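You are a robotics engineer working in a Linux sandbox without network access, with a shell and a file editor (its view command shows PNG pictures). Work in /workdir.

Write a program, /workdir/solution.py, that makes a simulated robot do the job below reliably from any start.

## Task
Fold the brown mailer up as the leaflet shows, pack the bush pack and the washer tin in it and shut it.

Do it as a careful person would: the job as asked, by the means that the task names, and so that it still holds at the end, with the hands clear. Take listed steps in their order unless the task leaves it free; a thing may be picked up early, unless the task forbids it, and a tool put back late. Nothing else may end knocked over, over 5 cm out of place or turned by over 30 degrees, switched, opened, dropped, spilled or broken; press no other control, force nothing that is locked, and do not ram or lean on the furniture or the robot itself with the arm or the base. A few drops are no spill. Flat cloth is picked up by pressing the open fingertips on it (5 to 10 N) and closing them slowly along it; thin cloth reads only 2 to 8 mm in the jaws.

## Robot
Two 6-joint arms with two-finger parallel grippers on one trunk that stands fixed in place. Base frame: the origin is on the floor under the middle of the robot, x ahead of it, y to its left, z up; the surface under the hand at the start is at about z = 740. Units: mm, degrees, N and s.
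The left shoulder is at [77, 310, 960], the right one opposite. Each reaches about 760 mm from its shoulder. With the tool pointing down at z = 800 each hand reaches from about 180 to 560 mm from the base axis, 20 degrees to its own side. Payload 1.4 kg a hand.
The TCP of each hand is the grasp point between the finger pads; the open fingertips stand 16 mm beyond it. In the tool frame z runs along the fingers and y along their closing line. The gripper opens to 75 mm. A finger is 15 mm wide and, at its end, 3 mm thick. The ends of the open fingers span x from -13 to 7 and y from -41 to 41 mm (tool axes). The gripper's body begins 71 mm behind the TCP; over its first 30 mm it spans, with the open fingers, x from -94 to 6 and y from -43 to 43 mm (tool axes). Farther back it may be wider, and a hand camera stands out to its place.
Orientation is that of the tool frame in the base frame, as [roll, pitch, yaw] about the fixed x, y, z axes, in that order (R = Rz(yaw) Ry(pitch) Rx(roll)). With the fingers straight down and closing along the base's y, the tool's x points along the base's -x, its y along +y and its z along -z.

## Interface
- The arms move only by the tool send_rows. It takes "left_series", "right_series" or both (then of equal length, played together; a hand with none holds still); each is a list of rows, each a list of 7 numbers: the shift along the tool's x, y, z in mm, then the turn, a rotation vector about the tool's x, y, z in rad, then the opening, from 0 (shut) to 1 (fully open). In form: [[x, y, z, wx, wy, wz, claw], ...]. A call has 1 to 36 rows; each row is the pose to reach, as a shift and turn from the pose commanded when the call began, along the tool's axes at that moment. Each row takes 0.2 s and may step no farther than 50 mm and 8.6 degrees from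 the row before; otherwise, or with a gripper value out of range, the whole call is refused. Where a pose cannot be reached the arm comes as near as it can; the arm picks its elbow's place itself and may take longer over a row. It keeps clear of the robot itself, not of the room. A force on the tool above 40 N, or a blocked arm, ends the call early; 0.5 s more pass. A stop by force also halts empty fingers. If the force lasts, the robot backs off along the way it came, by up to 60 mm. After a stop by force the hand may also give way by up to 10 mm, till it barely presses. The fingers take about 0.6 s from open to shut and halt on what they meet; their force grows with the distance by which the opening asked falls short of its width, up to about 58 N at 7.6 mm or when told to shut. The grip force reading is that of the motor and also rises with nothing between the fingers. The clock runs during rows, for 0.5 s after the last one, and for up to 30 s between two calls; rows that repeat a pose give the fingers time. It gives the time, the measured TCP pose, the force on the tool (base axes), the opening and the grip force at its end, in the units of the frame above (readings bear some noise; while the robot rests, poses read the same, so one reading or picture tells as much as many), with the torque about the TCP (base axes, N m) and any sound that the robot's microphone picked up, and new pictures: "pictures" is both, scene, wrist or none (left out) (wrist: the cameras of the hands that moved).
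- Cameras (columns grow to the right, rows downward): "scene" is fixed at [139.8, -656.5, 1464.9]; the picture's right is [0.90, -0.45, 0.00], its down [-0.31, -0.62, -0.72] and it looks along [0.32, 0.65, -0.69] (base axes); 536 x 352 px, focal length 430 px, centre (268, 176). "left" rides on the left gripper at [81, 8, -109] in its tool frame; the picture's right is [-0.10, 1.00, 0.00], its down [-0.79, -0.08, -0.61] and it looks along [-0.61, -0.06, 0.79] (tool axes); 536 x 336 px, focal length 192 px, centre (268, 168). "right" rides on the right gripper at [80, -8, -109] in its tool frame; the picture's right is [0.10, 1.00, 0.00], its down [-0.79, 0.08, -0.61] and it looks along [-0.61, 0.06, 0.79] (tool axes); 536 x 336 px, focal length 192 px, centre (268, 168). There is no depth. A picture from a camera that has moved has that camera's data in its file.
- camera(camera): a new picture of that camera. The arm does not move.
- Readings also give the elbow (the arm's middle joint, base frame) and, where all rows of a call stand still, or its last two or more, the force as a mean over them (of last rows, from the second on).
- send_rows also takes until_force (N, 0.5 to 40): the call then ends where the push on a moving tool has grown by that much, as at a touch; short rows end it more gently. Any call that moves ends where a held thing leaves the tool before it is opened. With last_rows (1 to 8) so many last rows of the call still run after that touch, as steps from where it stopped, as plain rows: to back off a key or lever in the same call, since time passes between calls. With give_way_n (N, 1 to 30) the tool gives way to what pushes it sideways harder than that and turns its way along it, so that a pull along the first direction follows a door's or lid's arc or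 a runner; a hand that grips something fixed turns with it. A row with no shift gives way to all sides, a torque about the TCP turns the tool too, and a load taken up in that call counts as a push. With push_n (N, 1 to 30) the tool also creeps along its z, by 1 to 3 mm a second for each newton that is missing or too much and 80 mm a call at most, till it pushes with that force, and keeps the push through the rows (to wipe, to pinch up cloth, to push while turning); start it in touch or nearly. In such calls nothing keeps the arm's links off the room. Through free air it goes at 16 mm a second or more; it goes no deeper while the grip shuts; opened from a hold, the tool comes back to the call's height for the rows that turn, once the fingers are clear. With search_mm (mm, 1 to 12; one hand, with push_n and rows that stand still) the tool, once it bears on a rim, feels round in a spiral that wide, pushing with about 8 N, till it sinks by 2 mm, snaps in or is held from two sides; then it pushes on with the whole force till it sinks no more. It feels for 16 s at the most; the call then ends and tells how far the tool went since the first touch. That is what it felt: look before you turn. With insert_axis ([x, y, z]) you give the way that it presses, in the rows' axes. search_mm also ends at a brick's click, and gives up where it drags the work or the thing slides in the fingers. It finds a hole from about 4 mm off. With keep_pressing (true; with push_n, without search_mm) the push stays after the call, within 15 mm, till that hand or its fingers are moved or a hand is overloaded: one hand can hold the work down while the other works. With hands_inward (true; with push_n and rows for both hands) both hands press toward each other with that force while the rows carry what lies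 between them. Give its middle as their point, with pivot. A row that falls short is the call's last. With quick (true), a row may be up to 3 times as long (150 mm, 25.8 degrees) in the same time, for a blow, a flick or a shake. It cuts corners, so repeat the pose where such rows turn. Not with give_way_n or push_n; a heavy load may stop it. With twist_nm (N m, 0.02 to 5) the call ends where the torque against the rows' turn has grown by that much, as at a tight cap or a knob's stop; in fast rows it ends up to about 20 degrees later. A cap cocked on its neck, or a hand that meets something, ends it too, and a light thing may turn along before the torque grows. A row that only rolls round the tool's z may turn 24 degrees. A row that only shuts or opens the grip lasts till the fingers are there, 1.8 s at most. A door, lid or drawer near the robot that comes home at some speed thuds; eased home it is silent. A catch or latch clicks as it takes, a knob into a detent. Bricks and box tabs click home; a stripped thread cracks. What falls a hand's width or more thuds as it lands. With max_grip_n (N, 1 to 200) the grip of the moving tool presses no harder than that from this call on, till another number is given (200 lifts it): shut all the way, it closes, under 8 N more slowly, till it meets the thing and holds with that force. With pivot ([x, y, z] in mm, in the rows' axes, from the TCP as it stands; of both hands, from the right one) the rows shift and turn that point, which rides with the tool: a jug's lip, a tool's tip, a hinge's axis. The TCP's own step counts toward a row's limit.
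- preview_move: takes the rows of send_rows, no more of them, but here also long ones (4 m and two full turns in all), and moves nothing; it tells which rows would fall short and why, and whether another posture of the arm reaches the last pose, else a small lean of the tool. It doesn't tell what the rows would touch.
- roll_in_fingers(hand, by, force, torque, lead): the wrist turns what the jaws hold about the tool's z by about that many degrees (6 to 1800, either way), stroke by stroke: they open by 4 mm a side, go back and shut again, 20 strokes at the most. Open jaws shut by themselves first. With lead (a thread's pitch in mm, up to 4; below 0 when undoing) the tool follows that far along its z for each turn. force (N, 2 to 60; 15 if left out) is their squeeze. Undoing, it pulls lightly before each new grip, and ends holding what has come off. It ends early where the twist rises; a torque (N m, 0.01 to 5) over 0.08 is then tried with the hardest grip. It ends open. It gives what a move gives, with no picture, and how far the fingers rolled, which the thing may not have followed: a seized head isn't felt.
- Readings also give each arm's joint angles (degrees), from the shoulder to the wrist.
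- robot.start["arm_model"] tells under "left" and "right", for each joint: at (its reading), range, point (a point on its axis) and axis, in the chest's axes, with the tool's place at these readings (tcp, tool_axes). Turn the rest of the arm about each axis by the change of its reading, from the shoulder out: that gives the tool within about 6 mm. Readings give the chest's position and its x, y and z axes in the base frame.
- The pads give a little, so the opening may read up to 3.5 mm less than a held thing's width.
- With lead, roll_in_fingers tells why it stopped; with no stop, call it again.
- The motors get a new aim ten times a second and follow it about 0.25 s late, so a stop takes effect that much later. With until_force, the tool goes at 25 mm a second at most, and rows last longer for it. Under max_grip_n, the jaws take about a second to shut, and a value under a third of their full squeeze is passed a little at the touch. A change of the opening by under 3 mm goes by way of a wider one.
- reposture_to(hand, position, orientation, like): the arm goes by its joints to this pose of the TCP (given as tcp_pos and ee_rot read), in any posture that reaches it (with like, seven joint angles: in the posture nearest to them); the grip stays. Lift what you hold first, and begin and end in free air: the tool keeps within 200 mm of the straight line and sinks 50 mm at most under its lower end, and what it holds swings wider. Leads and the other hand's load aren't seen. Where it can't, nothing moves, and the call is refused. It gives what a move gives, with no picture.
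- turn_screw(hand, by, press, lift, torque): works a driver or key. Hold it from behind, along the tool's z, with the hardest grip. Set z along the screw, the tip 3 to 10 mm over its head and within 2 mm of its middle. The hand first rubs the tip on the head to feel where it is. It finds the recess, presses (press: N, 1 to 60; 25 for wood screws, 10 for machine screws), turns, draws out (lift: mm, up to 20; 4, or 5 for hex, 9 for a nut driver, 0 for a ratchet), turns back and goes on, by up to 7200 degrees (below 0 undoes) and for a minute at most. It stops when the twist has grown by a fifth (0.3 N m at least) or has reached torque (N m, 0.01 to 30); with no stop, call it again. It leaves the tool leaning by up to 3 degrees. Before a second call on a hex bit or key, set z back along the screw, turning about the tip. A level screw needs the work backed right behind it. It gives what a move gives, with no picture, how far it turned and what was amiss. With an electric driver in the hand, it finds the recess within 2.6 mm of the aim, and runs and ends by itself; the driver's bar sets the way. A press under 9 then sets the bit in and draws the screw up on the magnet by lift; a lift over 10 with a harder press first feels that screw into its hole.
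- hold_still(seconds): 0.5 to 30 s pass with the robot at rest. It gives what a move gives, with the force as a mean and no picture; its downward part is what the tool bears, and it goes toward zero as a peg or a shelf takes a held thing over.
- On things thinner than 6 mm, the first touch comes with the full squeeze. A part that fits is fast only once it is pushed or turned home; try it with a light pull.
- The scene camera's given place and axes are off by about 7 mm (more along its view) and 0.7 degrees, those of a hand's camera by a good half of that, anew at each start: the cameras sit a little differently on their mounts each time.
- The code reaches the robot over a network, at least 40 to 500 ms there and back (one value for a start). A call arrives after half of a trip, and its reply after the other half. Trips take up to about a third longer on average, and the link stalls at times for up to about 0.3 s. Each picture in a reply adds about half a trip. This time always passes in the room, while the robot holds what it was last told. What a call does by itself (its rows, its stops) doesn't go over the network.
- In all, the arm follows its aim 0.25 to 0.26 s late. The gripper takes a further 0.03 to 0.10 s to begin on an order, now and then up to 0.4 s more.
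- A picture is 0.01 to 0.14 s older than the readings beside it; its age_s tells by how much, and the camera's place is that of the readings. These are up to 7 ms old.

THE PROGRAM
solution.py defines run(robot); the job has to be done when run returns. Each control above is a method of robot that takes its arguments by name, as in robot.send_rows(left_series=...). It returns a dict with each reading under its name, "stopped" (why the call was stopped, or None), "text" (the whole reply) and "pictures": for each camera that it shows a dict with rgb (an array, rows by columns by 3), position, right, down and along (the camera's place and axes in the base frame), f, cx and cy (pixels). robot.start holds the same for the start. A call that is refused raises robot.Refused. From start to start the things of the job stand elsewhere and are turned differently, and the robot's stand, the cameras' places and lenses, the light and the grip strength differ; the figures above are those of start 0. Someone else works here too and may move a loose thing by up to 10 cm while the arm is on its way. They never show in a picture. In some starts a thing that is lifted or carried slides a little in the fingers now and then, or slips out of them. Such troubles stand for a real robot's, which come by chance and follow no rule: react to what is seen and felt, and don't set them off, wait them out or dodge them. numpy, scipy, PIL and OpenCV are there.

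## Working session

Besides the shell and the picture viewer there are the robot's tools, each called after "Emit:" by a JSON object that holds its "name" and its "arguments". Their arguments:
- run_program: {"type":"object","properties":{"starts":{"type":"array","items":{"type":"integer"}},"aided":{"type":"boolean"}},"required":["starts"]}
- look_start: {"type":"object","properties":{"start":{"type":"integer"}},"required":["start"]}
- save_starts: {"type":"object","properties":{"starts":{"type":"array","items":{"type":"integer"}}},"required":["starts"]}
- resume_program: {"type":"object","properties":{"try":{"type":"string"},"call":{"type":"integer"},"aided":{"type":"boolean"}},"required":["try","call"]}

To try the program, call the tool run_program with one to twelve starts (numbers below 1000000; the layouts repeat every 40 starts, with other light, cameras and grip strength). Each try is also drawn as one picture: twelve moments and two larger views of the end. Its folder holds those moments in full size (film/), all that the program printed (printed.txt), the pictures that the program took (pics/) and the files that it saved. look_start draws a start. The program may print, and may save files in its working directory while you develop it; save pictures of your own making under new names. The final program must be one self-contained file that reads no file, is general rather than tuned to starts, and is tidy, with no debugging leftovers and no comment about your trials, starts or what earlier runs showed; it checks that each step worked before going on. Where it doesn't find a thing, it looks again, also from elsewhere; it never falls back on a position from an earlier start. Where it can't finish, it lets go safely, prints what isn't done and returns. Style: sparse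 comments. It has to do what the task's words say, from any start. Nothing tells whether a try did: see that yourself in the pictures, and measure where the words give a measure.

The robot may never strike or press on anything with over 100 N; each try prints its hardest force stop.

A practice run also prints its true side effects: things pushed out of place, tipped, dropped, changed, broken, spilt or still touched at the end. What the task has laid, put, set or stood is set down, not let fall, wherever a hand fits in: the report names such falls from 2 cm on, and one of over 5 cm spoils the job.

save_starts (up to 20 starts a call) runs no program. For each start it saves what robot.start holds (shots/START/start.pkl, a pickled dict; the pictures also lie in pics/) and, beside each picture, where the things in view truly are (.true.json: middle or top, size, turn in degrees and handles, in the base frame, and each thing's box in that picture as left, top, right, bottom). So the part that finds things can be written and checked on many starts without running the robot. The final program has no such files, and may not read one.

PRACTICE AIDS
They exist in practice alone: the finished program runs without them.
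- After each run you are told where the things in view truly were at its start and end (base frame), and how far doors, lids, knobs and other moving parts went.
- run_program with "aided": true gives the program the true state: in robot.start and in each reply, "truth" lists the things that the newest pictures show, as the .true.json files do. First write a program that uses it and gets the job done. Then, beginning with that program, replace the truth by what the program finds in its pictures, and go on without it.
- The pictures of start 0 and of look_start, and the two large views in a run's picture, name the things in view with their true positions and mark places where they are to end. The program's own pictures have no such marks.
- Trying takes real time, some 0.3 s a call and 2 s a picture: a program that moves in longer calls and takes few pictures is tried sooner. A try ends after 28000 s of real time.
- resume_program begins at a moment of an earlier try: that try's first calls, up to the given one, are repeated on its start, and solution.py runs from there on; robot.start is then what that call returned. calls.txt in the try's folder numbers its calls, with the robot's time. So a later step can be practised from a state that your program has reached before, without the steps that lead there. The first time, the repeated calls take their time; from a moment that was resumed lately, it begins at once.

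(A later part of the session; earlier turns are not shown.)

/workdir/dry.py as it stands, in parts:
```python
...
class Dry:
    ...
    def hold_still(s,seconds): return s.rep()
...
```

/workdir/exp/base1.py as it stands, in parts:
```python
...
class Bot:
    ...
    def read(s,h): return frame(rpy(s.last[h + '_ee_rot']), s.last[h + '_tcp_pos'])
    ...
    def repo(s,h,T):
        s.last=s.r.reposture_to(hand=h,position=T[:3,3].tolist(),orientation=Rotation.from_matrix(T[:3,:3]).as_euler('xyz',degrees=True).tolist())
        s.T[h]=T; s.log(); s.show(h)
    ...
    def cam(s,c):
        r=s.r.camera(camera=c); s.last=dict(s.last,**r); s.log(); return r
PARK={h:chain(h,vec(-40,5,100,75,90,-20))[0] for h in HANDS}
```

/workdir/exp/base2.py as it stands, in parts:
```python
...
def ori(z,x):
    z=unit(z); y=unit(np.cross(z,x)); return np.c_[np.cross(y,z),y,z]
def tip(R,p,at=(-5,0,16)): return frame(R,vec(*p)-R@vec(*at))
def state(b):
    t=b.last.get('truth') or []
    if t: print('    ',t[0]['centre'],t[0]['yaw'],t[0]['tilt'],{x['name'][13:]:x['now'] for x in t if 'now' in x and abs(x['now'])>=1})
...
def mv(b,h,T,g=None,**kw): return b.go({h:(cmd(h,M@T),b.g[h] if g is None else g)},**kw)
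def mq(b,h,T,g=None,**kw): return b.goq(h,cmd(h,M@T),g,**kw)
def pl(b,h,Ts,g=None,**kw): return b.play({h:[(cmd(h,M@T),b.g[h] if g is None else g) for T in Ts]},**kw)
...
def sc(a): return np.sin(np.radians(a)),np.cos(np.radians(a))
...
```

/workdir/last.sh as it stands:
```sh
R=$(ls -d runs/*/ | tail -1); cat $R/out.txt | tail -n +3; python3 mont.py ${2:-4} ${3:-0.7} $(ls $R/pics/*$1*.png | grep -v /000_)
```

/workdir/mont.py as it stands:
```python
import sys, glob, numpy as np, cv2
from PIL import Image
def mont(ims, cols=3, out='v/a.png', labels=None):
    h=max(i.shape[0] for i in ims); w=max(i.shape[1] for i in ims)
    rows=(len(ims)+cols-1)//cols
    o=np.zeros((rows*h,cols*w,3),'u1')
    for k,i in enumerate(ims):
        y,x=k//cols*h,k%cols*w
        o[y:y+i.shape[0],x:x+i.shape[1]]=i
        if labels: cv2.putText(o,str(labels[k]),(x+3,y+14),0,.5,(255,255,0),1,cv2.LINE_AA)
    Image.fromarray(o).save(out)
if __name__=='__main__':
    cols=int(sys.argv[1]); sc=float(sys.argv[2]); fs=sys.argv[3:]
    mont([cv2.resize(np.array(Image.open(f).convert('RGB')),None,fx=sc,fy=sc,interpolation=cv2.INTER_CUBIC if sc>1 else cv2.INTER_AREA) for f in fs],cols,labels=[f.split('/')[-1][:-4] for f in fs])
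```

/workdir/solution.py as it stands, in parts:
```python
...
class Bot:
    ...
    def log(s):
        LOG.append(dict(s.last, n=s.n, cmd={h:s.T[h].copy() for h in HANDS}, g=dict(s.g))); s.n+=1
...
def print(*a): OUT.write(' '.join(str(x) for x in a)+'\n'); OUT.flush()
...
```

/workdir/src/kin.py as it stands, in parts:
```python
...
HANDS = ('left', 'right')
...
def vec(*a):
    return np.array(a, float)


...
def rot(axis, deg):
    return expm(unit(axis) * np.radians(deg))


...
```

Emit:
{"name": "run_program", "arguments": {"starts": [19], "aided": true}}

```text
start 19: the program ran to its end; ended at 15 s after 8 calls; force stops 1, the hardest at 40 N; side effects: mailer is still touched; mailer front is still touched; picture: runs/010_start19/film.png
truly, at the start (base frame, mm): brown mailer middle [364.0, 47.0, 741.0], turned -93.0 degrees; bush pack middle [583.0, 243.0, 750.0], turned -69.0 degrees; brown mailer inside top [368.0, 47.0, 743.0], turned -93.0 degrees; washer tin middle [488.0, -148.0, 749.0], turned -103.0 degrees; sealing sleeve middle [369.0, 570.0, 749.0], turned -90.0 degrees; blanking slide middle [441.0, 615.0, 799.0], turned -90.0 degrees; sealing sleeve middle [373.0, 510.0, 749.0], turned -90.0 degrees; sealing sleeve middle [373.0, 630.0, 749.0], turned -90.0 degrees; test nipple middle [442.0, 530.0, 766.0], turned -90.0 degrees; blanking slide middle [489.0, 615.0, 799.0], turned -90.0 degrees; test nipple middle [490.0, 530.0, 766.0], turned -90.0 degrees; nipple holder middle [490.0, 530.0, 750.0], turned -90.0 degrees; slide holder middle [490.0, 615.0, 755.0], turned -90.0 degrees; blanking slide middle [537.0, 615.0, 799.0], turned -90.0 degrees; test nipple middle [538.0, 530.0, 766.0], turned -90.0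 degrees; clamp bar middle [330.0, 860.0, 746.0], turned -90.0 degrees
truly, at the end (base frame, mm): brown mailer middle [366.0, 44.0, 741.0], turned -93.0 degrees; bush pack middle [583.0, 243.0, 750.0], turned -69.0 degrees; brown mailer inside top [370.0, 44.0, 743.0], turned -93.0 degrees; washer tin middle [488.0, -148.0, 749.0], turned -103.0 degrees; brown mailer front wall middle [279.0, 48.0, 742.0], turned to 0.3 degrees (shut 90.0, open 0.0); brown mailer right front ear middle [275.0, -61.0, 742.0], turned to 0.0 degrees (shut 90.0, open 0.0); brown mailer left outer wall middle [371.0, 165.0, 742.0], turned to 0.0 degrees (shut 90.0, open 0.0); brown mailer back wall middle [452.0, 40.0, 741.0], turned to 0.0 degrees (shut 90.0, open 0.0); brown mailer left back ear middle [456.0, 149.0, 742.0], turned to 0.0 degrees (shut 90.0, open 0.0); brown mailer right outer wall middle [360.0, -77.0, 742.0], turned to 0.2 degrees (shut 90.0, open 0.0); brown mailer left wall top middle [373.0, 201.0, 742.0], turned to -0.0 degrees (shut 90.0, open 0.0); brown mailer left front ear middle [286.0, 157.0, 742.0], turned to 0.0 degrees (shut 90.0, open 0.0); brown mailer right wall top middle [358.0, -113.0, 742.0], turned to -0.0 degrees (shut 90.0, open 0.0); brown mailer left inner wall middle [375.0, 236.0, 742.0], turned to -0.0 degrees (shut 90.0, open 0.0); brown mailer right inner wall middle [357.0, -148.0, 742.0], turned to -0.0 degrees (shut 90.0, open 0.0); brown mailer lid middle [537.0, 36.0, 742.0], turned to -0.0 degrees (shut 90.0, open 0.0)
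truly, parts that move: brown mailer left inner wall turns from 90 (shut) to 0 (open) degrees: 0 at the start, 0 to 0 on the way, -0 at the end; brown mailer left outer wall turns from 90 (shut) to 0 (open) degrees: -0 at the start, -0 to -0 on the way, 0 at the end; brown mailer back wall turns from 90 (shut) to 0 (open) degrees: -0 at the start, -0 to -0 on the way, 0 at the end; brown mailer left back ear turns from 90 (shut) to 0 (open) degrees: 0 at the start, 0 to 0 on the way, 0 at the end; brown mailer front wall turns from 90 (shut) to 0 (open) degrees: 0 at the start, 0 to 0.3 on the way, 0.3 at the end; brown mailer left wall top turns from 90 (shut) to 0 (open) degrees: 0 at the start, 0 to 0 on the way, -0 at the end; brown mailer left front ear turns from 90 (shut) to 0 (open) degrees: -0 at the start, -0 to -0 on the way, 0 at the end; brown mailer right outer wall turns from 90 (shut) to 0 (open) degrees: -0 at the start, -0 to 0.2 on the way, 0.2 at the end
```

```bash
cd /workdir && sh last.sh right 4 0.6
```

```text
3 l aim [-30.   8.  30.] is [-30.9   6.3  28.9] F [0.6 0.8 0.2] op 74.9  
4 l aim [-30.   8.  -6.] is [-29.    5.7   4.2] F [-9.8 -4.3 30.1] op 74.9  
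5 r aim [ 41.  -87.7  61.5] is [ 42.1 -87.4  61.1] F [-1.4  1.3  1.2] op 74.9  
6 r aim [ 41.  -86.7  19.5] is [ 42.5 -86.9  19.8] F [-0.5  0.8  2.2] op 74.9  
7 r aim [ 41.  -86.7  11. ] is [ 42.2 -87.4  11.7] F [ 1.2 -1.1  5.9] op 74.9  
8 r aim [ 43.6 -80.4  13.9] is [ 43.6 -80.4  13.9] F [-1.2 -0.2  1.4] op 74.9 stopped in row 7 (left hand): the force on the tool passed its limit at 40 N (the readings are from after the stop); the commanded pose is now the measured one 
     [366.0, 44.0, 741.0] -93.0 0 {}
```

View /workdir/v/a.png

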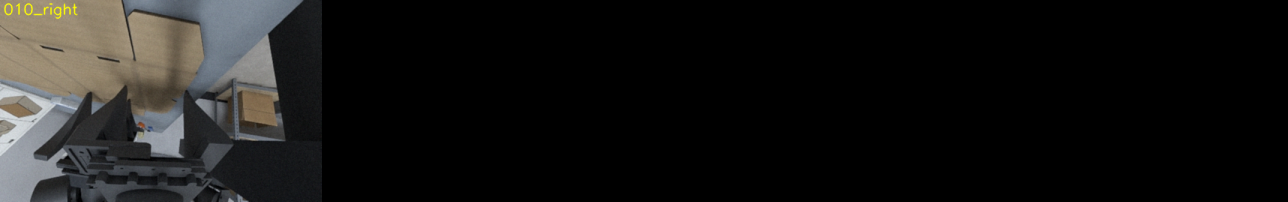

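```bash
cd /workdir && cat > exp/e4.py <<'E'
def ang(b,n): 
    return ([x['now'] for x in b.last['truth'] if n in x['name']] or [0])[0]
def main(b):
    for h in HANDS: b.repo(h,PARK[h])
    RL=ori((.7,0,-1),(-1,0,0))
    mq(b,'left',tip(RL,(-20,8,30),(6,0,16)),1)
    mv(b,'left',tip(RL,(-20,8,-6),(6,0,16)),v=10)
    s,c=sc(8)
    RR=ori((-.7,s,-c),(1,0,0)); at=(6,-37.5*np.sign(RR[1,1]),16)
    P=lambda r,a:vec(40,-54-r*sc(a)[1],r*sc(a)[0])
    mq(b,'right',tip(RR,(40,-124,50),at),1)
    for top,r in ((20,58),(45,58),(60,55),(75,55)):
        for z in (8,-1): mv(b,'right',tip(RR,(40,-123,z),at),v=15)
        pl(b,'right',[tip(RR,p,at) for p in [P(65,-1),P(61,-1),P(r,0)]])
        pl(b,'right',[tip(RR,p,at) for p in [P(r,a) for a in np.linspace(6,top,1+int(top/15))]],pictures='wrist')
        mv(b,'right',tip(RR,P(85,top),at),v=15,pictures='wrist')
        mv(b,'right',tip(RR,(40,-130,30),at),v=15,pictures='wrist')
        if ang(b,'front wall')>12: break
    else: return
    s,c=sc(2)
    RR=ori((-.7,s,-c),(1,0,0)); at=(6,0,16)
    mv(b,'right',tip(RR,(50,-130,50),at),0)
    mv(b,'right',tip(RR,(50,-130,3),at),0)
    mv(b,'right',tip(RR,P(50,4),at),0,v=8)
    for top in (75,90,105,120,135):
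        pl(b,'right',[tip(RR,P(50,a),at) for a in np.linspace(10,top,int(top/10))],pictures='wrist')
        pl(b,'right',[tip(RR,P(50,a),at) for a in np.linspace(top,10,int(top/15))]+[tip(RR,P(75,5),at)],pictures='wrist')
    b.r.hold_still(seconds=20); b.cam('right'); state(b)
E
cat src/kin.py exp/base1.py exp/base2.py exp/e4.py > solution.py; python3 dry.py
```

```text
5 (12, 'fin-', 'fin-') (73, 'fin+') (17, 'right', [-35.0, 6.0, 102.0, 71.0, 89.0, -21.0])
6 (2, 'fin-', 'fin-') (31, 'fin+') (40, 'right', [53.0, 25.0, 135.0, -13.0, 76.0, -33.0])
7 (0, 'fin-', 'fin-') (22, 'fin+') (40, 'right', [53.0, 27.0, 135.0, -15.0, 76.0, -33.0])
8 (0, 'fin-', 'fin-') (22, 'fin+') (41, 'right', [51.0, 27.0, 134.0, -14.0, 75.0, -34.0])
9 (1, 'fin-', 'fin-') (29, 'fin+') (42, 'right', [51.0, 26.0, 133.0, -12.0, 75.0, -34.0])
10 (6, 'fin-', 'fin-') (47, 'fin+') (40, 'right', [54.0, 20.0, 135.0, -9.0, 77.0, -31.0])
11 (9, 'fin-', 'fin-') (53, 'fin+') (40, 'right', [54.0, 20.0, 135.0, -8.0, 77.0, -32.0])
14 (19, 'rack-', 'plate') (27, 'fin+') (37, 'right', [55.0, 24.0, 138.0, -14.0, 73.0, -28.0])
15 (14, 'fin-', 'fin-') (32, 'fin+') (41, 'right', [52.0, 26.0, 134.0, -10.0, 72.0, -30.0])
16 (14, 'fin-', 'fin-') (30, 'fin+') (37, 'right', [56.0, 24.0, 138.0, -13.0, 74.0, -27.0])
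17 (10, 'fin-', 'fin-') (32, 'fin+') (41, 'right', [52.0, 26.0, 134.0, -10.0, 72.0, -30.0])
18 (10, 'fin-', 'fin-') (30, 'fin+') (37, 'right', [56.0, 24.0, 138.0, -13.0, 74.0, -27.0])
19 (9, 'plate', 'fin-') (32, 'fin+') (41, 'right', [52.0, 26.0, 134.0, -10.0, 72.0, -30.0])
20 (9, 'plate', 'fin-') (30, 'fin+') (37, 'right', [56.0, 24.0, 138.0, -13.0, 74.0, -27.0])
21 (8, 'plate', 'fin+') (32, 'fin+') (41, 'right', [52.0, 26.0, 134.0, -10.0, 72.0, -30.0])
22 (8, 'plate', 'fin+') (30, 'fin+') (37, 'right', [56.0, 24.0, 138.0, -13.0, 74.0, -27.0])
23 (6, 'plate', 'fin+') (32, 'fin+') (41, 'right', [52.0, 26.0, 134.0, -10.0, 72.0, -30.0])
24 (6, 'plate', 'fin+') (30, 'fin+') (37, 'right', [56.0, 24.0, 138.0, -13.0, 74.0, -27.0])
```

Emit:
{"name": "run_program", "arguments": {"starts": [19], "aided": true}}

```text
start 19: the program ran to its end; ended at 13 s after 6 calls; force stops 1, the hardest at 40 N; side effects: mailer is still touched; picture: runs/011_start19/film.png
truly, at the start (base frame, mm): brown mailer middle [364.0, 47.0, 741.0], turned -93.0 degrees; bush pack middle [583.0, 243.0, 750.0], turned -69.0 degrees; brown mailer inside top [368.0, 47.0, 743.0], turned -93.0 degrees; washer tin middle [488.0, -148.0, 749.0], turned -103.0 degrees; sealing sleeve middle [369.0, 570.0, 749.0], turned -90.0 degrees; blanking slide middle [441.0, 615.0, 799.0], turned -90.0 degrees; sealing sleeve middle [373.0, 510.0, 749.0], turned -90.0 degrees; sealing sleeve middle [373.0, 630.0, 749.0], turned -90.0 degrees; test nipple middle [442.0, 530.0, 766.0], turned -90.0 degrees; blanking slide middle [489.0, 615.0, 799.0], turned -90.0 degrees; test nipple middle [490.0, 530.0, 766.0], turned -90.0 degrees; nipple holder middle [490.0, 530.0, 750.0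], turned -90.0 degrees; slide holder middle [490.0, 615.0, 755.0], turned -90.0 degrees; blanking slide middle [537.0, 615.0, 799.0], turned -90.0 degrees; test nipple middle [538.0, 530.0, 766.0], turned -90.0 degrees; clamp bar middle [330.0, 860.0, 746.0], turned -90.0 degrees
truly, at the end (base frame, mm): brown mailer middle [365.0, 46.0, 741.0], turned -93.0 degrees; bush pack middle [583.0, 243.0, 750.0], turned -69.0 degrees; brown mailer inside top [369.0, 46.0, 743.0], turned -93.0 degrees; washer tin middle [488.0, -148.0, 749.0], turned -103.0 degrees; brown mailer front wall middle [279.0, 51.0, 742.0], turned to 0.1 degrees (shut 90.0, open 0.0); brown mailer right front ear middle [274.0, -57.0, 742.0], turned to 0.0 degrees (shut 90.0, open 0.0); brown mailer back wall middle [451.0, 42.0, 742.0], turned to 0.0 degrees (shut 90.0, open 0.0); brown mailer left outer wall middle [372.0, 167.0, 742.0], turned to 0.0 degrees (shut 90.0, open 0.0); brown mailer left back ear middle [456.0, 150.0, 742.0], turned to 0.0 degrees (shut 90.0, open 0.0); brown mailer right outer wall middle [358.0, -74.0, 742.0], turned to 0.0 degrees (shut 90.0, open 0.0); brown mailer left front ear middle [286.0, 160.0, 742.0], turned to 0.0 degrees (shut 90.0, open 0.0); brown mailer left wall top middle [374.0, 203.0, 742.0], turned to -0.0 degrees (shut 90.0, open 0.0); brown mailer right wall top middle [356.0, -110.0, 742.0], turned to -0.0 degrees (shut 90.0, open 0.0); brown mailer right back ear middle [444.0, -67.0, 742.0], turned to 0.0 degrees (shut 90.0, open 0.0); brown mailer lid middle [536.0, 37.0, 742.0], turned to -0.0 degrees (shut 90.0, open 0.0); brown mailer left inner wall middle [376.0, 238.0, 742.0], turned to -0.0 degrees (shut 90.0, open 0.0)
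truly, parts that move: brown mailer left inner wall turns from 90 (shut) to 0 (open) degrees: 0 at the start, 0 to 0 on the way, -0 at the end; brown mailer back wall turns from 90 (shut) to 0 (open) degrees: -0 at the start, -0 to -0 on the way, 0 at the end; brown mailer left outer wall turns from 90 (shut) to 0 (open) degrees: -0 at the start, -0 to -0 on the way, 0 at the end; brown mailer front wall turns from 90 (shut) to 0 (open) degrees: 0 at the start, 0 to 0.1 on the way, 0.1 at the end; brown mailer left back ear turns from 90 (shut) to 0 (open) degrees: 0 at the start, 0 to 0 on the way, 0 at the end; brown mailer left front ear turns from 90 (shut) to 0 (open) degrees: -0 at the start, -0 to -0 on the way, 0 at the end; brown mailer left wall top turns from 90 (shut) to 0 (open) degrees: 0 at the start, 0 to 0 on the way, -0 at the end; brown mailer right outer wall turns from 90 (shut) to 0 (open) degrees: -0 at the start, -0 to -0 on the way, 0 at the end
```

```bash
cd /workdir && sh last.sh right 4 0.6
```

```text
3 l aim [-11.    8.   36.3] is [-12.9   7.9  36.4] F [ 0.3 -0.3  0.8] op 74.9  
4 l aim [-11.    8.    0.3] is [-10.5   7.4   7.3] F [-6.5 -5.5 20.4] op 74.9  
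5 r aim [ 31.  -87.7  61.5] is [ 33.  -88.7  61.2] F [-0.9  0.6  1.9] op 74.9  
6 r aim [ 31.  -83.4  32.3] is [ 31.  -83.4  32.3] F [ 3.6 -2.4  4.1] op 74.9 stopped in row 3 (right hand): the force on the tool passed its limit at 40 N (the readings are from after the stop) (hand on the other arm); the commanded pose is now the measured one Traceback (most recent call last):
  File "/workdir/mont.py", line 14, in <module>
    mont([cv2.resize(np.array(Image.open(f).convert('RGB')),None,fx=sc,fy=sc,interpolation=cv2.INTER_CUBIC if sc>1 else cv2.INTER_AREA) for f in fs],cols,labels=[f.split('/')[-1][:-4] for f in fs])
    ~~~~^^^^^^^^^^^^^^^^^^^^^^^^^^^^^^^^^^^^^^^^^^^^^^^^^^^^^^^^^^^^^^^^^^^^^^^^^^^^^^^^^^^^^^^^^^^^^^^^^^^^^^^^^^^^^^^^^^^^^^^^^^^^^^^^^^^^^^^^^^^^^^^^^^^^^^^^^^^^^^^^^^^^^^^^^^^^^^^^^^^^^^^^^^^^^
  File "/workdir/mont.py", line 4, in mont
    h=max(i.shape[0] for i in ims); w=max(i.shape[1] for i in ims)
ValueError: max() iterable argument is empty
```

```bash
cd /workdir && python3 - <<'E'
s=open('exp/e4.py').read()
s=s.replace("(-20,8,30)","(-20,55,30)").replace("(-20,8,-6)","(-20,55,-6)")
s=s.replace("    s,c=sc(2)\n","    mv(b,'left',tip(RL,(-20,55,20),(6,0,16))); mv(b,'left',tip(RL,(-60,55,20),(6,0,16))); mv(b,'left',tip(RL,(-60,55,-5),(6,0,16)),v=10)\n    s,c=sc(2)\n")
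open('exp/e4.py','w').write(s)
E
cat src/kin.py exp/base1.py exp/base2.py exp/e4.py > solution.py; python3 dry.py
```

```text
(no output)
```

Emit:
{"name": "run_program", "arguments": {"starts": [19], "aided": true}}

```text
start 19: the program ran to its end; ended at 40 s after 29 calls; force stops 0; side effects: mailer is still touched; mailer back is still touched; picture: runs/012_start19/film.png
truly, at the start (base frame, mm): brown mailer middle [364.0, 47.0, 741.0], turned -93.0 degrees; bush pack middle [583.0, 243.0, 750.0], turned -69.0 degrees; brown mailer inside top [368.0, 47.0, 743.0], turned -93.0 degrees; washer tin middle [488.0, -148.0, 749.0], turned -103.0 degrees; sealing sleeve middle [369.0, 570.0, 749.0], turned -90.0 degrees; blanking slide middle [441.0, 615.0, 799.0], turned -90.0 degrees; sealing sleeve middle [373.0, 510.0, 749.0], turned -90.0 degrees; sealing sleeve middle [373.0, 630.0, 749.0], turned -90.0 degrees; test nipple middle [442.0, 530.0, 766.0], turned -90.0 degrees; blanking slide middle [489.0, 615.0, 799.0], turned -90.0 degrees; test nipple middle [490.0, 530.0, 766.0], turned -90.0 degrees; nipple holder middle [490.0, 530.0, 750.0], turned -90.0 degrees; slide holder middle [490.0, 615.0, 755.0], turned -90.0 degrees; blanking slide middle [537.0, 615.0, 799.0], turned -90.0 degrees; test nipple middle [538.0, 530.0, 766.0], turned -90.0 degrees; clamp bar middle [330.0, 860.0, 746.0], turned -90.0 degrees
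truly, at the end (base frame, mm): brown mailer middle [365.0, 44.0, 741.0], turned -93.0 degrees; bush pack middle [583.0, 243.0, 750.0], turned -69.0 degrees; brown mailer inside top [369.0, 44.0, 743.0], turned -93.0 degrees; washer tin middle [488.0, -148.0, 749.0], turned -103.0 degrees; brown mailer back wall middle [452.0, 40.0, 741.0], turned to 0.0 degrees (shut 90.0, open 0.0); brown mailer front wall middle [279.0, 48.0, 742.0], turned to 0.5 degrees (shut 90.0, open 0.0); brown mailer right front ear middle [276.0, -61.0, 742.0], turned to -0.0 degrees (shut 90.0, open 0.0); brown mailer left back ear middle [455.0, 149.0, 742.0], turned to 0.0 degrees (shut 90.0, open 0.0); brown mailer left outer wall middle [371.0, 165.0, 741.0], turned to 0.0 degrees (shut 90.0, open 0.0); brown mailer lid middle [537.0, 37.0, 742.0], turned to 0.0 degrees (shut 90.0, open 0.0); brown mailer left lid wing middle [541.0, 137.0, 742.0], turned to 0.0 degrees (shut 90.0, open 0.0); brown mailer right outer wall middle [360.0, -77.0, 741.0], turned to 0.0 degrees (shut 90.0, open 0.0); brown mailer right back ear middle [446.0, -68.0, 742.0], turned to 0.0 degrees (shut 90.0, open 0.0); brown mailer left wall top middle [372.0, 201.0, 742.0], turned to -0.0 degrees (shut 90.0, open 0.0); brown mailer left front ear middle [285.0, 156.0, 742.0], turned to 0.0 degrees (shut 90.0, open 0.0); brown mailer right wall top middle [359.0, -113.0, 742.0], turned to -0.0 degrees (shut 90.0, open 0.0)
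truly, parts that move: brown mailer left inner wall turns from 90 (shut) to 0 (open) degrees: 0 at the start, 0 to 0 on the way, -0 at the end; brown mailer back wall turns from 90 (shut) to 0 (open) degrees: -0 at the start, -0 to -0 on the way, 0 at the end; brown mailer left back ear turns from 90 (shut) to 0 (open) degrees: 0 at the start, 0 to 0 on the way, 0 at the end; brown mailer left outer wall turns from 90 (shut) to 0 (open) degrees: -0 at the start, -0 to -0 on the way, 0 at the end; brown mailer lid turns from 90 (shut) to 0 (open) degrees: -0 at the start, -0 to -0 on the way, 0 at the end; brown mailer left lid wing turns from 90 (shut) to 0 (open) degrees: 0 at the start, 0 to 0 on the way, 0 at the end; brown mailer right back ear turns from 90 (shut) to 0 (open) degrees: 0 at the start, 0 to 0 on the way, 0 at the end; brown mailer left wall top turns from 90 (shut) to 0 (open) degrees: 0 at the start, 0 to 0 on the way, -0 at the end
```

```bash
cd /workdir && sh last.sh right 4 0.6 2>&1 | cut -c1-250
```

```text
3 l aim [-11.   55.   36.3] is [-14.5  55.3  37.3] F [-1.  -2.6  1.7] op 74.9  
4 l aim [-11.   55.    0.3] is [-11.6  55.7   7.8] F [-5.4 -0.2 14.9] op 74.9  
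5 r aim [ 31.  -87.7  61.5] is [ 33.2 -88.9  61.2] F [0.6 0.9 1.7] op 74.9  
6 r aim [ 31.  -86.7  19.5] is [ 32.8 -87.2  20.7] F [-1.2 -0.8  2.3] op 74.9  
7 r aim [ 31.  -86.7  10.5] is [ 32.5 -87.   11.8] F [ 2.2 -1.   7.2] op 74.9  
8 r aim [ 31.  -75.7  11.5] is [ 32.3 -82.2  11. ] F [ 2.7 -4.8  2. ] op 74.9  
9 r aim [ 31.  -72.2  31.3] is [ 30.  -74.2  29.9] F [ 0.7 -0.5 -2.4] op 74.9  
     [364.0, 46.0, 741.0] -93.0 0 {'front wall': 1.1}
10 r aim [ 31.  -97.6  40.5] is [ 30.5 -98.3  39.9] F [-2.3  2.3 -1.3] op 74.9  
     [364.0, 46.0, 741.0] -93.0 0 {'front wall': 1.1}
11 r aim [ 31.  -93.7  41.5] is [ 30.9 -94.9  41.1] F [ 0.4 -0.7 -2.3] op 74.9  
     [364.0, 46.0, 741.0] -93.0 0 {'front wall': 1.1}
12 r aim [ 31.  -86.7  19.5] is [ 32.9 -87.5  21. ] F [ 0.5 -1.6  1.9] op 74.9  
13 r aim [ 31.  -86.7  10.5] is [ 32.5 -87.1  11.9] F [ 2.5 -2.2  5.1] op 74.9  
14 r aim [ 31.  -75.7  11.5] is [ 33.1 -81.9  10.8] F [ 2.5 -3.1  4.3] op 74.9  
15 r aim [ 31.  -58.8  52.5] is [ 32.5 -58.5  50.8] F [-0.5 -0.9 -2.1] op 74.9  
     [365.0, 45.0, 741.0] -93.0 0 {}
16 r aim [ 31.  -77.8  71.6] is [ 30.2 -76.7  71. ] F [-1.7  1.8 -1.3] op 74.9  
     [365.0, 45.0, 741.0] -93.0 0 {}
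17 r aim [ 31.  -93.7  41.5] is [ 32.2 -94.1  42.7] F [-1.3 -0.8  1.4] op 74.9  
     [365.0, 45.0, 741.0] -93.0 0 {}
18 r aim [ 31.  -86.7  19.5] is [ 33.2 -87.5  19.6] F [ 2.3 -2.3  2.8] op 74.9  
19 r aim [ 31.  -86.7  10.5] is [ 32.6 -87.3  11.8] F [ 2.3 -0.7  6.5] op 74.9  
20 r aim [ 31.  -72.7  11.5] is [ 32.6 -84.1   9.7] F [ 4.2 -5.5  6. ] op 74.9  
21 r aim [ 31.  -45.2  59.1] is [ 32.3 -45.2  58.9] F [ 1.5 -2.2 -1.5] op 74.9  
     [365.0, 45.0, 741.0] -93.0 0 {}
22 r aim [ 31.  -60.2  85.1] is [ 30.2 -61.2  85.2] F [-3.1  2.9 -1.6] op 74.9  
     [365.0, 45.0, 741.0] -93.0 0 {}
23 r aim [ 31.  -93.7  41.5] is [ 31.1 -94.5  42.2] F [0.8 0.3 1.5] op 74.9  
     [365.0, 45.0, 741.0] -93.0 0 {}
24 r aim [ 31.  -86.7  19.5] is [ 32.9 -86.6  19.9] F [ 1.2 -2.3  2.1] op 74.9  
25 r aim [ 31.  -86.7  10.5] is [ 31.6 -87.2  11.7] F [ 2.7 -0.9  6.6] op 74.9  
26 r aim [ 31.  -72.7  11.5] is [ 32.2 -80.7  11. ] F [ 1.9 -4.6  0.5] op 74.9  
27 r aim [ 31.  -32.   64.6] is [ 31.2 -31.   65.5] F [ 1.1 -2.   0.1] op 74.9  
     [365.0, 44.0, 741.0] -93.0 0 {}
28 r aim [ 31.  -39.7  93.6] is [ 30.6 -40.3  92.9] F [ 0.4  0.8 -2.6] op 74.9  
     [365.0, 44.0, 741.0] -93.0 0 {}
29 r aim [ 31.  -93.7  41.5] is [ 32.  -94.8  43.6] F [0.8 0.6 2. ] op 74.9  
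     [365.0, 44.0, 741.0] -93.0 0 {}
```

```bash
cd /workdir && python3 - <<'E'
import pickle
L=pickle.load(open('runs/012_start19/log.pkl','rb'))
for t in L[9]['truth']: print(t)
print(L[9]['text'])
E
cat runs/012_start19/printed.txt | head; ls runs/012_start19 runs/012_start19/film; head -12 runs/012_start19/calls.txt; for r in 007 008 009; do echo == $r; sed -n '/^def main/,$p' runs/${r}_start19/solution.py; tail -n +3 runs/${r}_start19/out.txt | cut -c1-200; done
```

```text
{'name': 'brown mailer', 'centre': [364.0, 46.0, 741.0], 'size': [176.0, 108.0, 3.0], 'yaw': -93.0, 'tilt': 0, 'foot_top_z': [740.0, 743.0]}
{'name': 'bush pack', 'centre': [583.0, 243.0, 750.0], 'size': [74.0, 50.0, 20.0], 'yaw': -69.0, 'tilt': 0, 'foot_top_z': [740.0, 760.0]}
{'name': 'brown mailer inside', 'top': [368.0, 46.0, 743.0], 'size': [132.0, 81.0], 'yaw': -93.0}
{'name': 'washer tin', 'centre': [488.0, -148.0, 749.0], 'size': [52.0, 52.0, 18.0], 'yaw': -103.0, 'tilt': 0, 'foot_top_z': [740.0, 758.0]}
{'name': 'brown mailer back wall', 'centre': [451.0, 41.0, 741.0], 'moves': 'turns', 'axis': [-0.05, -1.0, 0.0], 'pivot': [418.0, 43.0, 741.0], 'now': -0.0, 'shut_open': [90.0, 0.0]}
{'name': 'brown mailer front wall', 'centre': [278.0, 50.0, 742.0], 'moves': 'turns', 'axis': [0.05, 1.0, 0.0], 'pivot': [310.0, 49.0, 741.0], 'now': 1.1, 'shut_open': [90.0, 0.0]}
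{'name': 'brown mailer right front ear', 'centre': [274.0, -58.0, 742.0], 'handles': [[277.0, -77.0, 742.0]], 'moves': 'turns', 'axis': [-1.0, 0.05, 0.02], 'pivot': [273.0, -34.0, 742.0], 'now': -0.0, 'shut_open': [90.0, 0.0]}
{'name': 'brown mailer left back ear', 'centre': [455.0, 150.0, 742.0], 'handles': [[452.0, 168.0, 742.0]], 'moves': 'turns', 'axis': [1.0, -0.05, 0.0], 'pivot': [456.0, 126.0, 741.0], 'now': 0.0, 'shut_open': [90.0, 0.0]}
{'name': 'brown mailer left outer wall', 'centre': [371.0, 167.0, 741.0], 'moves': 'turns', 'axis': [1.0, -0.05, 0.0], 'pivot': [369.0, 134.0, 741.0], 'now': 0.0, 'shut_open': [90.0, 0.0]}
{'name': 'brown mailer right outer wall', 'centre': [358.0, -75.0, 742.0], 'moves': 'turns', 'axis': [-1.0, 0.05, 0.0], 'pivot': [360.0, -42.0, 741.0], 'now': 0.0, 'shut_open': [90.0, 0.0]}
{'name': 'brown mailer lid', 'centre': [536.0, 37.0, 742.0], 'moves': 'turns', 'axis': [-0.05, -1.0, 0.0], 'pivot': [483.0, 40.0, 741.0], 'now': 0.0, 'shut_open': [90.0, 0.0]}
{'name': 'brown mailer left lid wing', 'centre': [541.0, 138.0, 742.0], 'handles': [[552.0, 161.0, 742.0]], 'moves': 'turns', 'axis': [1.0, -0.05, 0.0], 'pivot': [538.0, 114.0, 742.0], 'now': 0.0, 'shut_open': [90.0, 0.0]}
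{'name': 'brown mailer right back ear', 'centre': [444.0, -67.0, 741.0], 'handles': [[439.0, -85.0, 742.0]], 'moves': 'turns', 'axis': [-1.0, 0.05, 0.0], 'pivot': [447.0, -43.0, 741.0], 'now': 0.0, 'shut_open': [90.0, 0.0]}
{'name': 'brown mailer left wall top', 'centre': [372.0, 203.0, 742.0], 'moves': 'turns', 'axis': [1.0, -0.05, 0.0], 'pivot': [372.0, 199.0, 742.0], 'now': -0.0, 'shut_open': [90.0, 0.0]}
{'name': 'brown mailer right wall top', 'centre': [356.0, -111.0, 742.0], 'moves': 'turns', 'axis': [-1.0, 0.05, 0.0], 'pivot': [356.0, -107.0, 742.0], 'now': -0.0, 'shut_open': [90.0, 0.0]}
{'name': 'brown mailer left front ear', 'centre': [285.0, 159.0, 742.0], 'handles': [[290.0, 177.0, 742.0]], 'moves': 'turns', 'axis': [1.0, -0.05, -0.02], 'pivot': [282.0, 135.0, 742.0], 'now': 0.0, 'shut_open': [90.0, 0.0]}
time_s: 15.9
left_tcp_pos: [419.3, 73.3, 756.3]
left_ee_rot: [-174.4, 35.1, 94.3]
left_wrist_force: [-0.2, 5.1, 14.6]
left_wrist_torque: [0.1, 0.12, -0.13]
left_opening: 74.9
left_grip_force: 0.0
left_joint angles: [24.2, 42.8, 0.0, 101.7, 22.7, 56.7, -59.4]
left_elbow: [241.9, 218.0, 1154.0]
right_tcp_pos: [287.2, 8.0, 780.0]
right_ee_rot: [-171.5, 35.3, -88.0]
right_wrist_force: [-0.5, -0.7, -2.4]
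right_wrist_torque: [0.08, 0.06, 0.01]
right_opening: 74.9
right_grip_force: 0.2
right_joint angles: [50.4, 24.0, 0.0, 132.2, -9.2, 74.4, -34.2]
right_elbow: [141.0, -202.0, 1200.9]
right joints allow a turn about the tool's z of: [160.0, -80.0]
chest position: [-0.3, 0.0, 960.0]
chest axes: [[1.0, 0.0, 0.0002], [0.0, 1.0, -0.0001], [-0.0002, 0.0001, 1.0]]
runs/012_start19:
calls.txt
film
film.png
log.pkl
out.txt
pics
printed.txt
solution.py

runs/012_start19/film:
00_0s.png
01_6s.png
02_6s.png
03_12s.png
04_17s.png
05_22s.png
06_22s.png
07_28s.png
08_33s.png
09_38s.png
10_38s.png
11_40s.png
1 1.0 s reposture_to
2 2.0 s reposture_to
3 6.0 s send_rows
4 7.4 s send_rows
5 11.8 s send_rows
6 13.0 s send_rows
7 13.8 s send_rows
8 15.0 s send_rows
9 15.9 s send_rows
10 17.0 s send_rows
11 17.8 s send_rows
12 18.8 s send_rows
== 007
def main(b):
    for h in HANDS: b.repo(h,PARK[h])
    RL=ori((.7,0,-1),(-1,0,0))
    RL=ori((.5,0,-1),(0,-1,0))
    mq(b,'left',tip(RL,(-60,0,30)),0)
    mv(b,'left',tip(RL,(-60,0,-10)),v=10)
    s,c=sc(35)
    RR=ori((-s,0,-c),(0,-1,0)); at=(0,-37.5,16)
    mq(b,'right',tip(RR,(232,0,50),at),1)
    for z in (6,0): mv(b,'right',tip(RR,(232,0,z),at),v=15)
    for x in (212,): mv(b,'right',tip(RR,(x,0,0),at),v=3)
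    pl(b,'right',[tip(RR,p,at) for p in poly([(212,0,0),(208,0,15),(200,0,30)],6)],pictures='wrist')
    pl(b,'right',[tip(RR,p,at) for p in poly([(200,0,30),(235,0,25),(235,0,1)],6)],pictures='wrist')
    pl(b,'right',[tip(RR,p,at) for p in poly([(235,0,1),(210,0,1),(200,0,30)],6)],pictures='wrist')
    pl(b,'right',[tip(RR,p,at) for p in poly([(200,0,30),(280,0,10)],6)],pictures='wrist')
    s,c=sc(45)
    RR=ori((-s,0,-c),(0,-1,0)); at=(0,0,16)
    mv(b,'right',tip(RR,(240,0,4),at),0)
    for x,z in ((190,4),(160,10),(120,20),(90,40),(65,40),(45,35)):
        mv(b,'right',tip(RR,(x,0,z),at),v=8,pictures='wrist')
        mv(b,'right',tip(RR,(x+70,0,4),at),v=8,pictures='wrist')
    b.r.hold_still(seconds=10); b.cam('right'); state(b)
3 l aim [-60.   0.  30.] is [-60.3  -0.3  29.4] F [0.3 1.1 0.3] op 0.0  
4 l aim [-60.   0. -10.] is [-55.8  -1.    1.2] F [-6.6 -0.4 19.7] op 0.0  
5 r aim [201.3   5.   71.5] is [202.4   4.6  72.3] F [ 0.1  0.8 -0.3] op 74.9  
6 r aim [201.3   5.   27.5] is [202.8   5.4  28.4] F [-0.2 -0.5  1.5] op 74.9  
7 r aim [201.3   5.   21.5] is [202.3   4.9  22.1] F [-0.2  0.2  3.5] op 74.9  
8 r aim [181.3   5.   21.5] is [197.7   3.7  19. ] F [15.5 -0.9 22.1] op 74.9  
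9 r aim [169.3   5.   51.5] is [171.8   5.9  48.2] F [-0.4  0.7 -2.1] op 74.9  
     [364.0, 43.0, 741.0] -93.0 0 {'right inner wall': 1.2, 'right wall top': 1.1}
10 r aim [204.3   5.   22.5] is [204.8   5.   22.9] F [ 0.7 -0.3  2.5] op 74.9  
     [364.0, 43.0, 741.0] -93.0 0 {'right inner wall': 1.2, 'right wall top': 1.1}
11 r aim [169.3   5.   51.5] is [185.7   3.6  41.1] F [ 7.3  1.7 -0.9] op 74.9  
     [364.0, 43.0, 741.0] -93.0 0 {'right inner wall': 10.3, 'right wall top': 10.5}
12 r aim [249.3   5.   31.5] is [250.4   5.7  31.1] F [-1.8 -3.2  2.2] op 74.9  
     [364.0, 42.0, 741.0] -93.0 0 {}
13 r aim [240.   5.   4.] is [241.4   4.    3.7] F [-0.6 -0.9  0.8] op 0.0  
14 r aim [190.   5.   4.] is [215.9   0.5   0.8] F [5.  0.7 3.8] op 0.0 stopped in row 7 (right hand): the force on the tool passed its limit at 40 N (the readings are from after the stop); the comman
     [364.0, 53.0, 741.0] -93.0 0 {}
15 r aim [260.   5.   4.] is [283.9   0.9   6.1] F [-0.9 -2.3  0.8] op 0.0  ['stops so far: 1, the hardest at 40 N']
     [363.0, 53.0, 741.0] -93.0 0 {}
16 r aim [160.   5.  10.] is [192.2  -3.1   2.8] F [9.5 0.4 7.9] op 0.0  ['stops so far: 1, the hardest at 40 N']
     [365.0, 74.0, 741.0] -94.0 0 {}
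17 r aim [230.   5.   4.] is [254.1   0.5   2.1] F [-0.7 -2.5  2.7] op 0.0  ['stops so far: 1, the hardest at 40 N']
     [365.0, 76.0, 741.0] -94.0 0 {}
18 r aim [120.   5.  20.] is [142.2  -0.9  12.4] F [ 0.7 -2.4  1.8] op 0.0  ['stops so far: 1, the hardest at 40 N']
     [365.0, 75.0, 741.0] -94.0 0 {}
19 r aim [190.   5.   4.] is [213.3   1.2   0.6] F [-0.1 -4.   4.7] op 0.0  ['stops so far: 1, the hardest at 40 N']
     [365.0, 75.0, 741.0] -94.0 0 {}
20 r aim [90.  5. 40.] is [112.   -2.1  29.8] F [-0.9  2.  -2.6] op 0.0  ['stops so far: 1, the hardest at 40 N']
     [365.0, 75.0, 741.0] -94.0 0 {}
21 r aim [160.   5.   4.] is [179.7   1.6   3.2] F [-1.5 -1.1  3.8] op 0.0  ['stops so far: 1, the hardest at 40 N']
     [365.0, 74.0, 742.0] -94.0 0 {}
22 r aim [65.  5. 40.] is [87.8 -1.8 27.3] F [ 0.9  1.7 -2.3] op 0.0  ['stops so far: 1, the hardest at 40 N']
     [365.0, 74.0, 741.0] -94.0 0 {}
23 r aim [135.   5.   4.] is [152.    1.9   3.3] F [-1.7 -0.3  3. ] op 0.0  ['stops so far: 1, the hardest at 40 N']
     [365.0, 73.0, 741.0] -94.0 0 {}
24 r aim [45.  5. 35.] is [67.7 -0.2 22.3] F [-0.1  0.4  0.4] op 0.0  ['stops so far: 1, the hardest at 40 N']
     [365.0, 75.0, 741.0] -94.0 0 {}
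25 r aim [115.   5.   4.] is [131.8   1.3   2.9] F [-2.3 -1.   4.3] op 0.0  ['stops so far: 1, the hardest at 40 N']
     [365.0, 73.0, 742.0] -94.0 0 {}
     [365.0, 73.0, 741.0] -94.0 0 {}
== 008
def main(b):
    for h in HANDS: b.repo(h,PARK[h])
    RL=ori((.5,0,-1),(-1,0,0))
    mq(b,'left',tip(RL,(-70,10,30)),1)
    mv(b,'left',tip(RL,(-70,10,-6)),v=10)
    s,c=sc(8)
    RR=ori((0,s,-c),(1,0,0)); at=(0,-37.5*np.sign(RR[1,1]),16)
    P=lambda r,a:vec(45,-54-r*sc(a)[1],r*sc(a)[0])
    mq(b,'right',tip(RR,(45,-124,50),at),1)
    for top in (25,40,55,70):
        for z in (8,-.5): mv(b,'right',tip(RR,(45,-123,z),at),v=15)
        pl(b,'right',[tip(RR,p,at) for p in [P(65,0),P(61,0),P(57,0),P(56,3)]+[P(56,a) for a in np.linspace(8,top,int(top/7))]],pictures='wrist')
        mv(b,'right',tip(RR,P(85,top),at),v=15,pictures='wrist')
        mv(b,'right',tip(RR,(45,-130,30),at),v=15,pictures='wrist')
        a=[x['now'] for x in b.last['truth'] if 'front wall' in x['name']][0]
        if a>12: break
    s,c=sc(20)
    RR=ori((0,s,-c),(1,0,0)); at=(0,0,16)
    mv(b,'right',tip(RR,(45,-135,50),at),0)
    mv(b,'right',tip(RR,(45,-135,4),at),0)
    mv(b,'right',tip(RR,P(50,6),at),0,v=8)
    for top in (75,90,105,120,135):
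        pl(b,'right',[tip(RR,P(50,a),at) for a in np.linspace(10,top,int(top/10))],pictures='wrist')
        pl(b,'right',[tip(RR,P(50,a),at) for a in np.linspace(top,10,int(top/15))]+[tip(RR,P(75,5),at)],pictures='wrist')
    b.r.hold_still(seconds=20); b.cam('right'); state(b)
3 l aim [-70.  10.  30.] is [-70.2   9.6  29.1] F [0.6 0.9 0.4] op 74.9  
4 l aim [-70.  10.  -6.] is [-68.7   8.6   3.4] F [-5.  -4.3 29.3] op 74.9  
5 r aim [ 40.  -86.9  55.2] is [ 40.7 -89.5  55.4] F [ 5.6 -2.4  2.2] op 74.9  
6 r aim [ 45.2 -84.5  52.9] is [ 45.2 -84.5  52.9] F [ 4.6 -5.7 10.8] op 74.9 stopped in row 3 (right hand): the force on the tool passed its limit at 51 N (the readings are from after the stop) (hand
7 r aim [ 49.8 -79.1  51.6] is [ 49.8 -79.1  51.6] F [ 6.2 -4.4  9. ] op 74.9 stopped in row 3 (right hand): the force on the tool passed its limit at 48 N (the readings are from after the stop) (hand
8 r aim [ 51.3 -74.7  51. ] is [ 51.3 -74.7  51. ] F [ 6.  -4.7  7.8] op 74.9 stopped in row 2 (right hand): the force on the tool passed its limit at 50 N (the readings are from after the stop) (hand
     [372.0, 52.0, 741.0] -91.0 0 {}
9 r aim [ 40.  -93.9  41.1] is [ 45.8 -82.7  47.4] F [ 8.5 -3.4 15.1] op 74.9  ['stops so far: 3, the hardest at 51 N']
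     [372.0, 52.0, 741.0] -91.0 0 {}
10 r aim [ 40.  -92.9  35.2] is [ 45.9 -82.5  46.2] F [ 8.4 -4.5 24.2] op 74.9  ['stops so far: 3, the hardest at 51 N']
     [372.0, 52.0, 741.0] -91.0 0 {}
11 r aim [ 51.1 -74.9  47.4] is [ 51.1 -74.9  47.4] F [ 6.3 -5.4  9.7] op 74.9 stopped in row 2 (right hand): the force on the tool passed its limit at 50 N (the readings are from after the stop) (han
12 r aim [ 54.4 -70.2  45.7] is [ 54.4 -70.2  45.7] F [ 6.1 -3.6  9.8] op 74.9 stopped in row 3 (right hand): the force on the tool passed its limit at 50 N (the readings are from after the stop) (han
== 009
def main(b):
    for h in HANDS: b.repo(h,PARK[h])
    RL=ori((.15,0,-1),(-1,0,0))
    mq(b,'left',tip(RL,(20,100,30)),1)
    mv(b,'left',tip(RL,(20,100,-6)),v=10)
    s,c=sc(8)
    RR=ori((0,s,-c),(1,0,0)); at=(0,-37.5*np.sign(RR[1,1]),16)
    P=lambda r,a:vec(25,-54-r*sc(a)[1],r*sc(a)[0])
    mq(b,'right',tip(RR,(25,-124,50),at),1)
    for top in (25,40,55,70):
        for z in (8,-.5): mv(b,'right',tip(RR,(25,-123,z),at),v=15)
        pl(b,'right',[tip(RR,p,at) for p in [P(65,0),P(61,0),P(57,0),P(56,3)]+[P(56,a) for a in np.linspace(8,top,int(top/7))]],pictures='wrist')
        mv(b,'right',tip(RR,P(85,top),at),v=15,pictures='wrist')
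        mv(b,'right',tip(RR,(25,-130,30),at),v=15,pictures='wrist')
        a=[x['now'] for x in b.last['truth'] if 'front wall' in x['name']][0]
        if a>12: break
    s,c=sc(20)
    RR=ori((0,s,-c),(1,0,0)); at=(0,0,16)
    mv(b,'right',tip(RR,(25,-135,50),at),0)
    mv(b,'right',tip(RR,(25,-135,4),at),0)
    mv(b,'right',tip(RR,P(50,6),at),0,v=8)
    for top in (75,90,105,120,135):
        pl(b,'right',[tip(RR,P(50,a),at) for a in np.linspace(10,top,int(top/10))],pictures='wrist')
        pl(b,'right',[tip(RR,P(50,a),at) for a in np.linspace(top,10,int(top/15))]+[tip(RR,P(75,5),at)],pictures='wrist')
    b.r.hold_still(seconds=20); b.cam('right'); state(b)
3 l aim [ 20. 100.  30.] is [ 16.6 100.4  31.8] F [-3.4 -6.5 -0.1] op 74.9  
4 l aim [ 20. 100.  -6.] is [ 18.8 100.3   4.5] F [ 2.8  3.3 15.3] op 74.9  
5 r aim [180.3  30.9 112.8] is [180.3  30.9 112.8] F [ 2.8 -1.6 -0.3] op 74.9  ['right hand out of reach, approached as far as the arm can: row 15 (row 15: the arm would meet the other arm; short by 8
6 r aim [180.2  30.8 112.9] is [180.2  30.8 112.9] F [ 3.  -1.7  2.1] op 74.9  ['right hand out of reach, approached as far as the arm can: row 1 (row 1: the arm would meet the other arm; short by 15.
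7 r aim [180.2  30.8 112.9] is [180.2  30.8 112.9] F [ 3.7 -3.   0.7] op 74.9  ['right hand out of reach, approached as far as the arm can: row 1 (row 1: the arm would meet the other arm; short by 15.
```

```bash
cd /workdir && cat > exp/e5.py <<'E'
def ang(b,n): 
    return ([x['now'] for x in b.last['truth'] if n in x['name']] or [0])[0]
def main(b):
    for h in HANDS: b.repo(h,PARK[h])
    R0=ori((0,0,-1),(1,0,0)); sg=np.sign(R0[1,1])
    def P(a,z,w=70): return tip(rot(X,-a)@R0,(40,-48,z),(0,sg*w/2,16))
    mq(b,'right',P(-2,40,75),1)
    for top in (15,30,45,60):
        for z in (10,-5): mv(b,'right',P(-2,z,75),1,v=15)
        pl(b,'right',[P(-2,-5)]*4,0,max_grip_n=10)
        pl(b,'right',[P(a,-5) for a in np.linspace(3,top,1+int(top/7))],0,pictures='wrist')
        pl(b,'right',[P(top,2,75)]*2+[P(top-8,12,75)],1)
        mv(b,'right',P(-2,40,75),1,pictures='wrist')
    b.r.hold_still(seconds=20); b.cam('right'); state(b)
E
cat src/kin.py exp/base1.py exp/base2.py exp/e5.py > solution.py; python3 dry.py; grep MARG out.txt
```

```text
19 (30, '', '') (26, 'fin-') (-21, 'right', [43.0, 91.0, 14.0, 109.0, 58.0, -53.0])
20 (30, '', '') (19, 'fin-') (-22, 'right', [44.0, 90.0, 14.0, 110.0, 58.0, -53.0])
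25 (30, '', '') (23, 'j5') (-33, 'right', [41.0, 95.0, 14.0, 121.0, 52.0, -65.0])
26 (30, '', '') (16, 'fin-') (-34, 'right', [41.0, 94.0, 14.0, 122.0, 52.0, -64.0])
27 (30, '', '') (32, 'fin-') (-8, 'right', [44.0, 74.0, 44.0, 96.0, 58.0, -52.0])
MARGIN right -21.166226155658972 [ 43.4  90.7  14.5 109.2  57.6 -53.2]
MARGIN right -22.056844008857905 [ 45.6  72.3  43.7  90.4  61.7 -47.6]
MARGIN right -33.41945571923247 [ 40.5  95.4  14.5 121.4  51.6 -64.5]
MARGIN right -34.292852133296186 [ 42.1  90.8  14.5 116.6  54.4 -58.1]
MARGIN right -7.946368695117243 [ 58.6  41.4  91.5  46.4  90.7 -28.1]
```

```bash
cd /workdir && cat > exp/e5.py <<'E'
def main(b):
    for h in HANDS: b.repo(h,PARK[h])
    h='left'
    R0=ori((0,0,-1),(0,-1,0)); sg=np.sign(R0[0,1])
    def P(a,z,w=70): return tip(rot(Y,a)@R0,(-153,0,z),(0,sg*w/2,16))
    mq(b,h,P(-2,40,75),1)
    for top in (15,30,45,60):
        for z in (10,-4): mv(b,h,P(-2,z,75),1,v=15)
        pl(b,h,[P(-2,-4)]*4,0,max_grip_n=10)
        pl(b,h,[P(a,-4) for a in np.linspace(3,top,1+int(top/7))],0,pictures='wrist')
        pl(b,h,[P(top,2,75)]*2+[P(top-8,12,75)],1)
        mv(b,h,P(-2,40,75),1,pictures='wrist')
    b.r.hold_still(seconds=20); b.cam(h); state(b)
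E
cat src/kin.py exp/base1.py exp/base2.py exp/e5.py > solution.py; python3 dry.py; grep MARG out.txt
```

```text
25 (30, '', '') (24, 'j5') (2, 'left', [34.0, 70.0, 68.0, 86.0, 137.0, 55.0])
26 (30, '', '') (9, 'fin-') (2, 'left', [34.0, 68.0, 69.0, 86.0, 137.0, 55.0])
```

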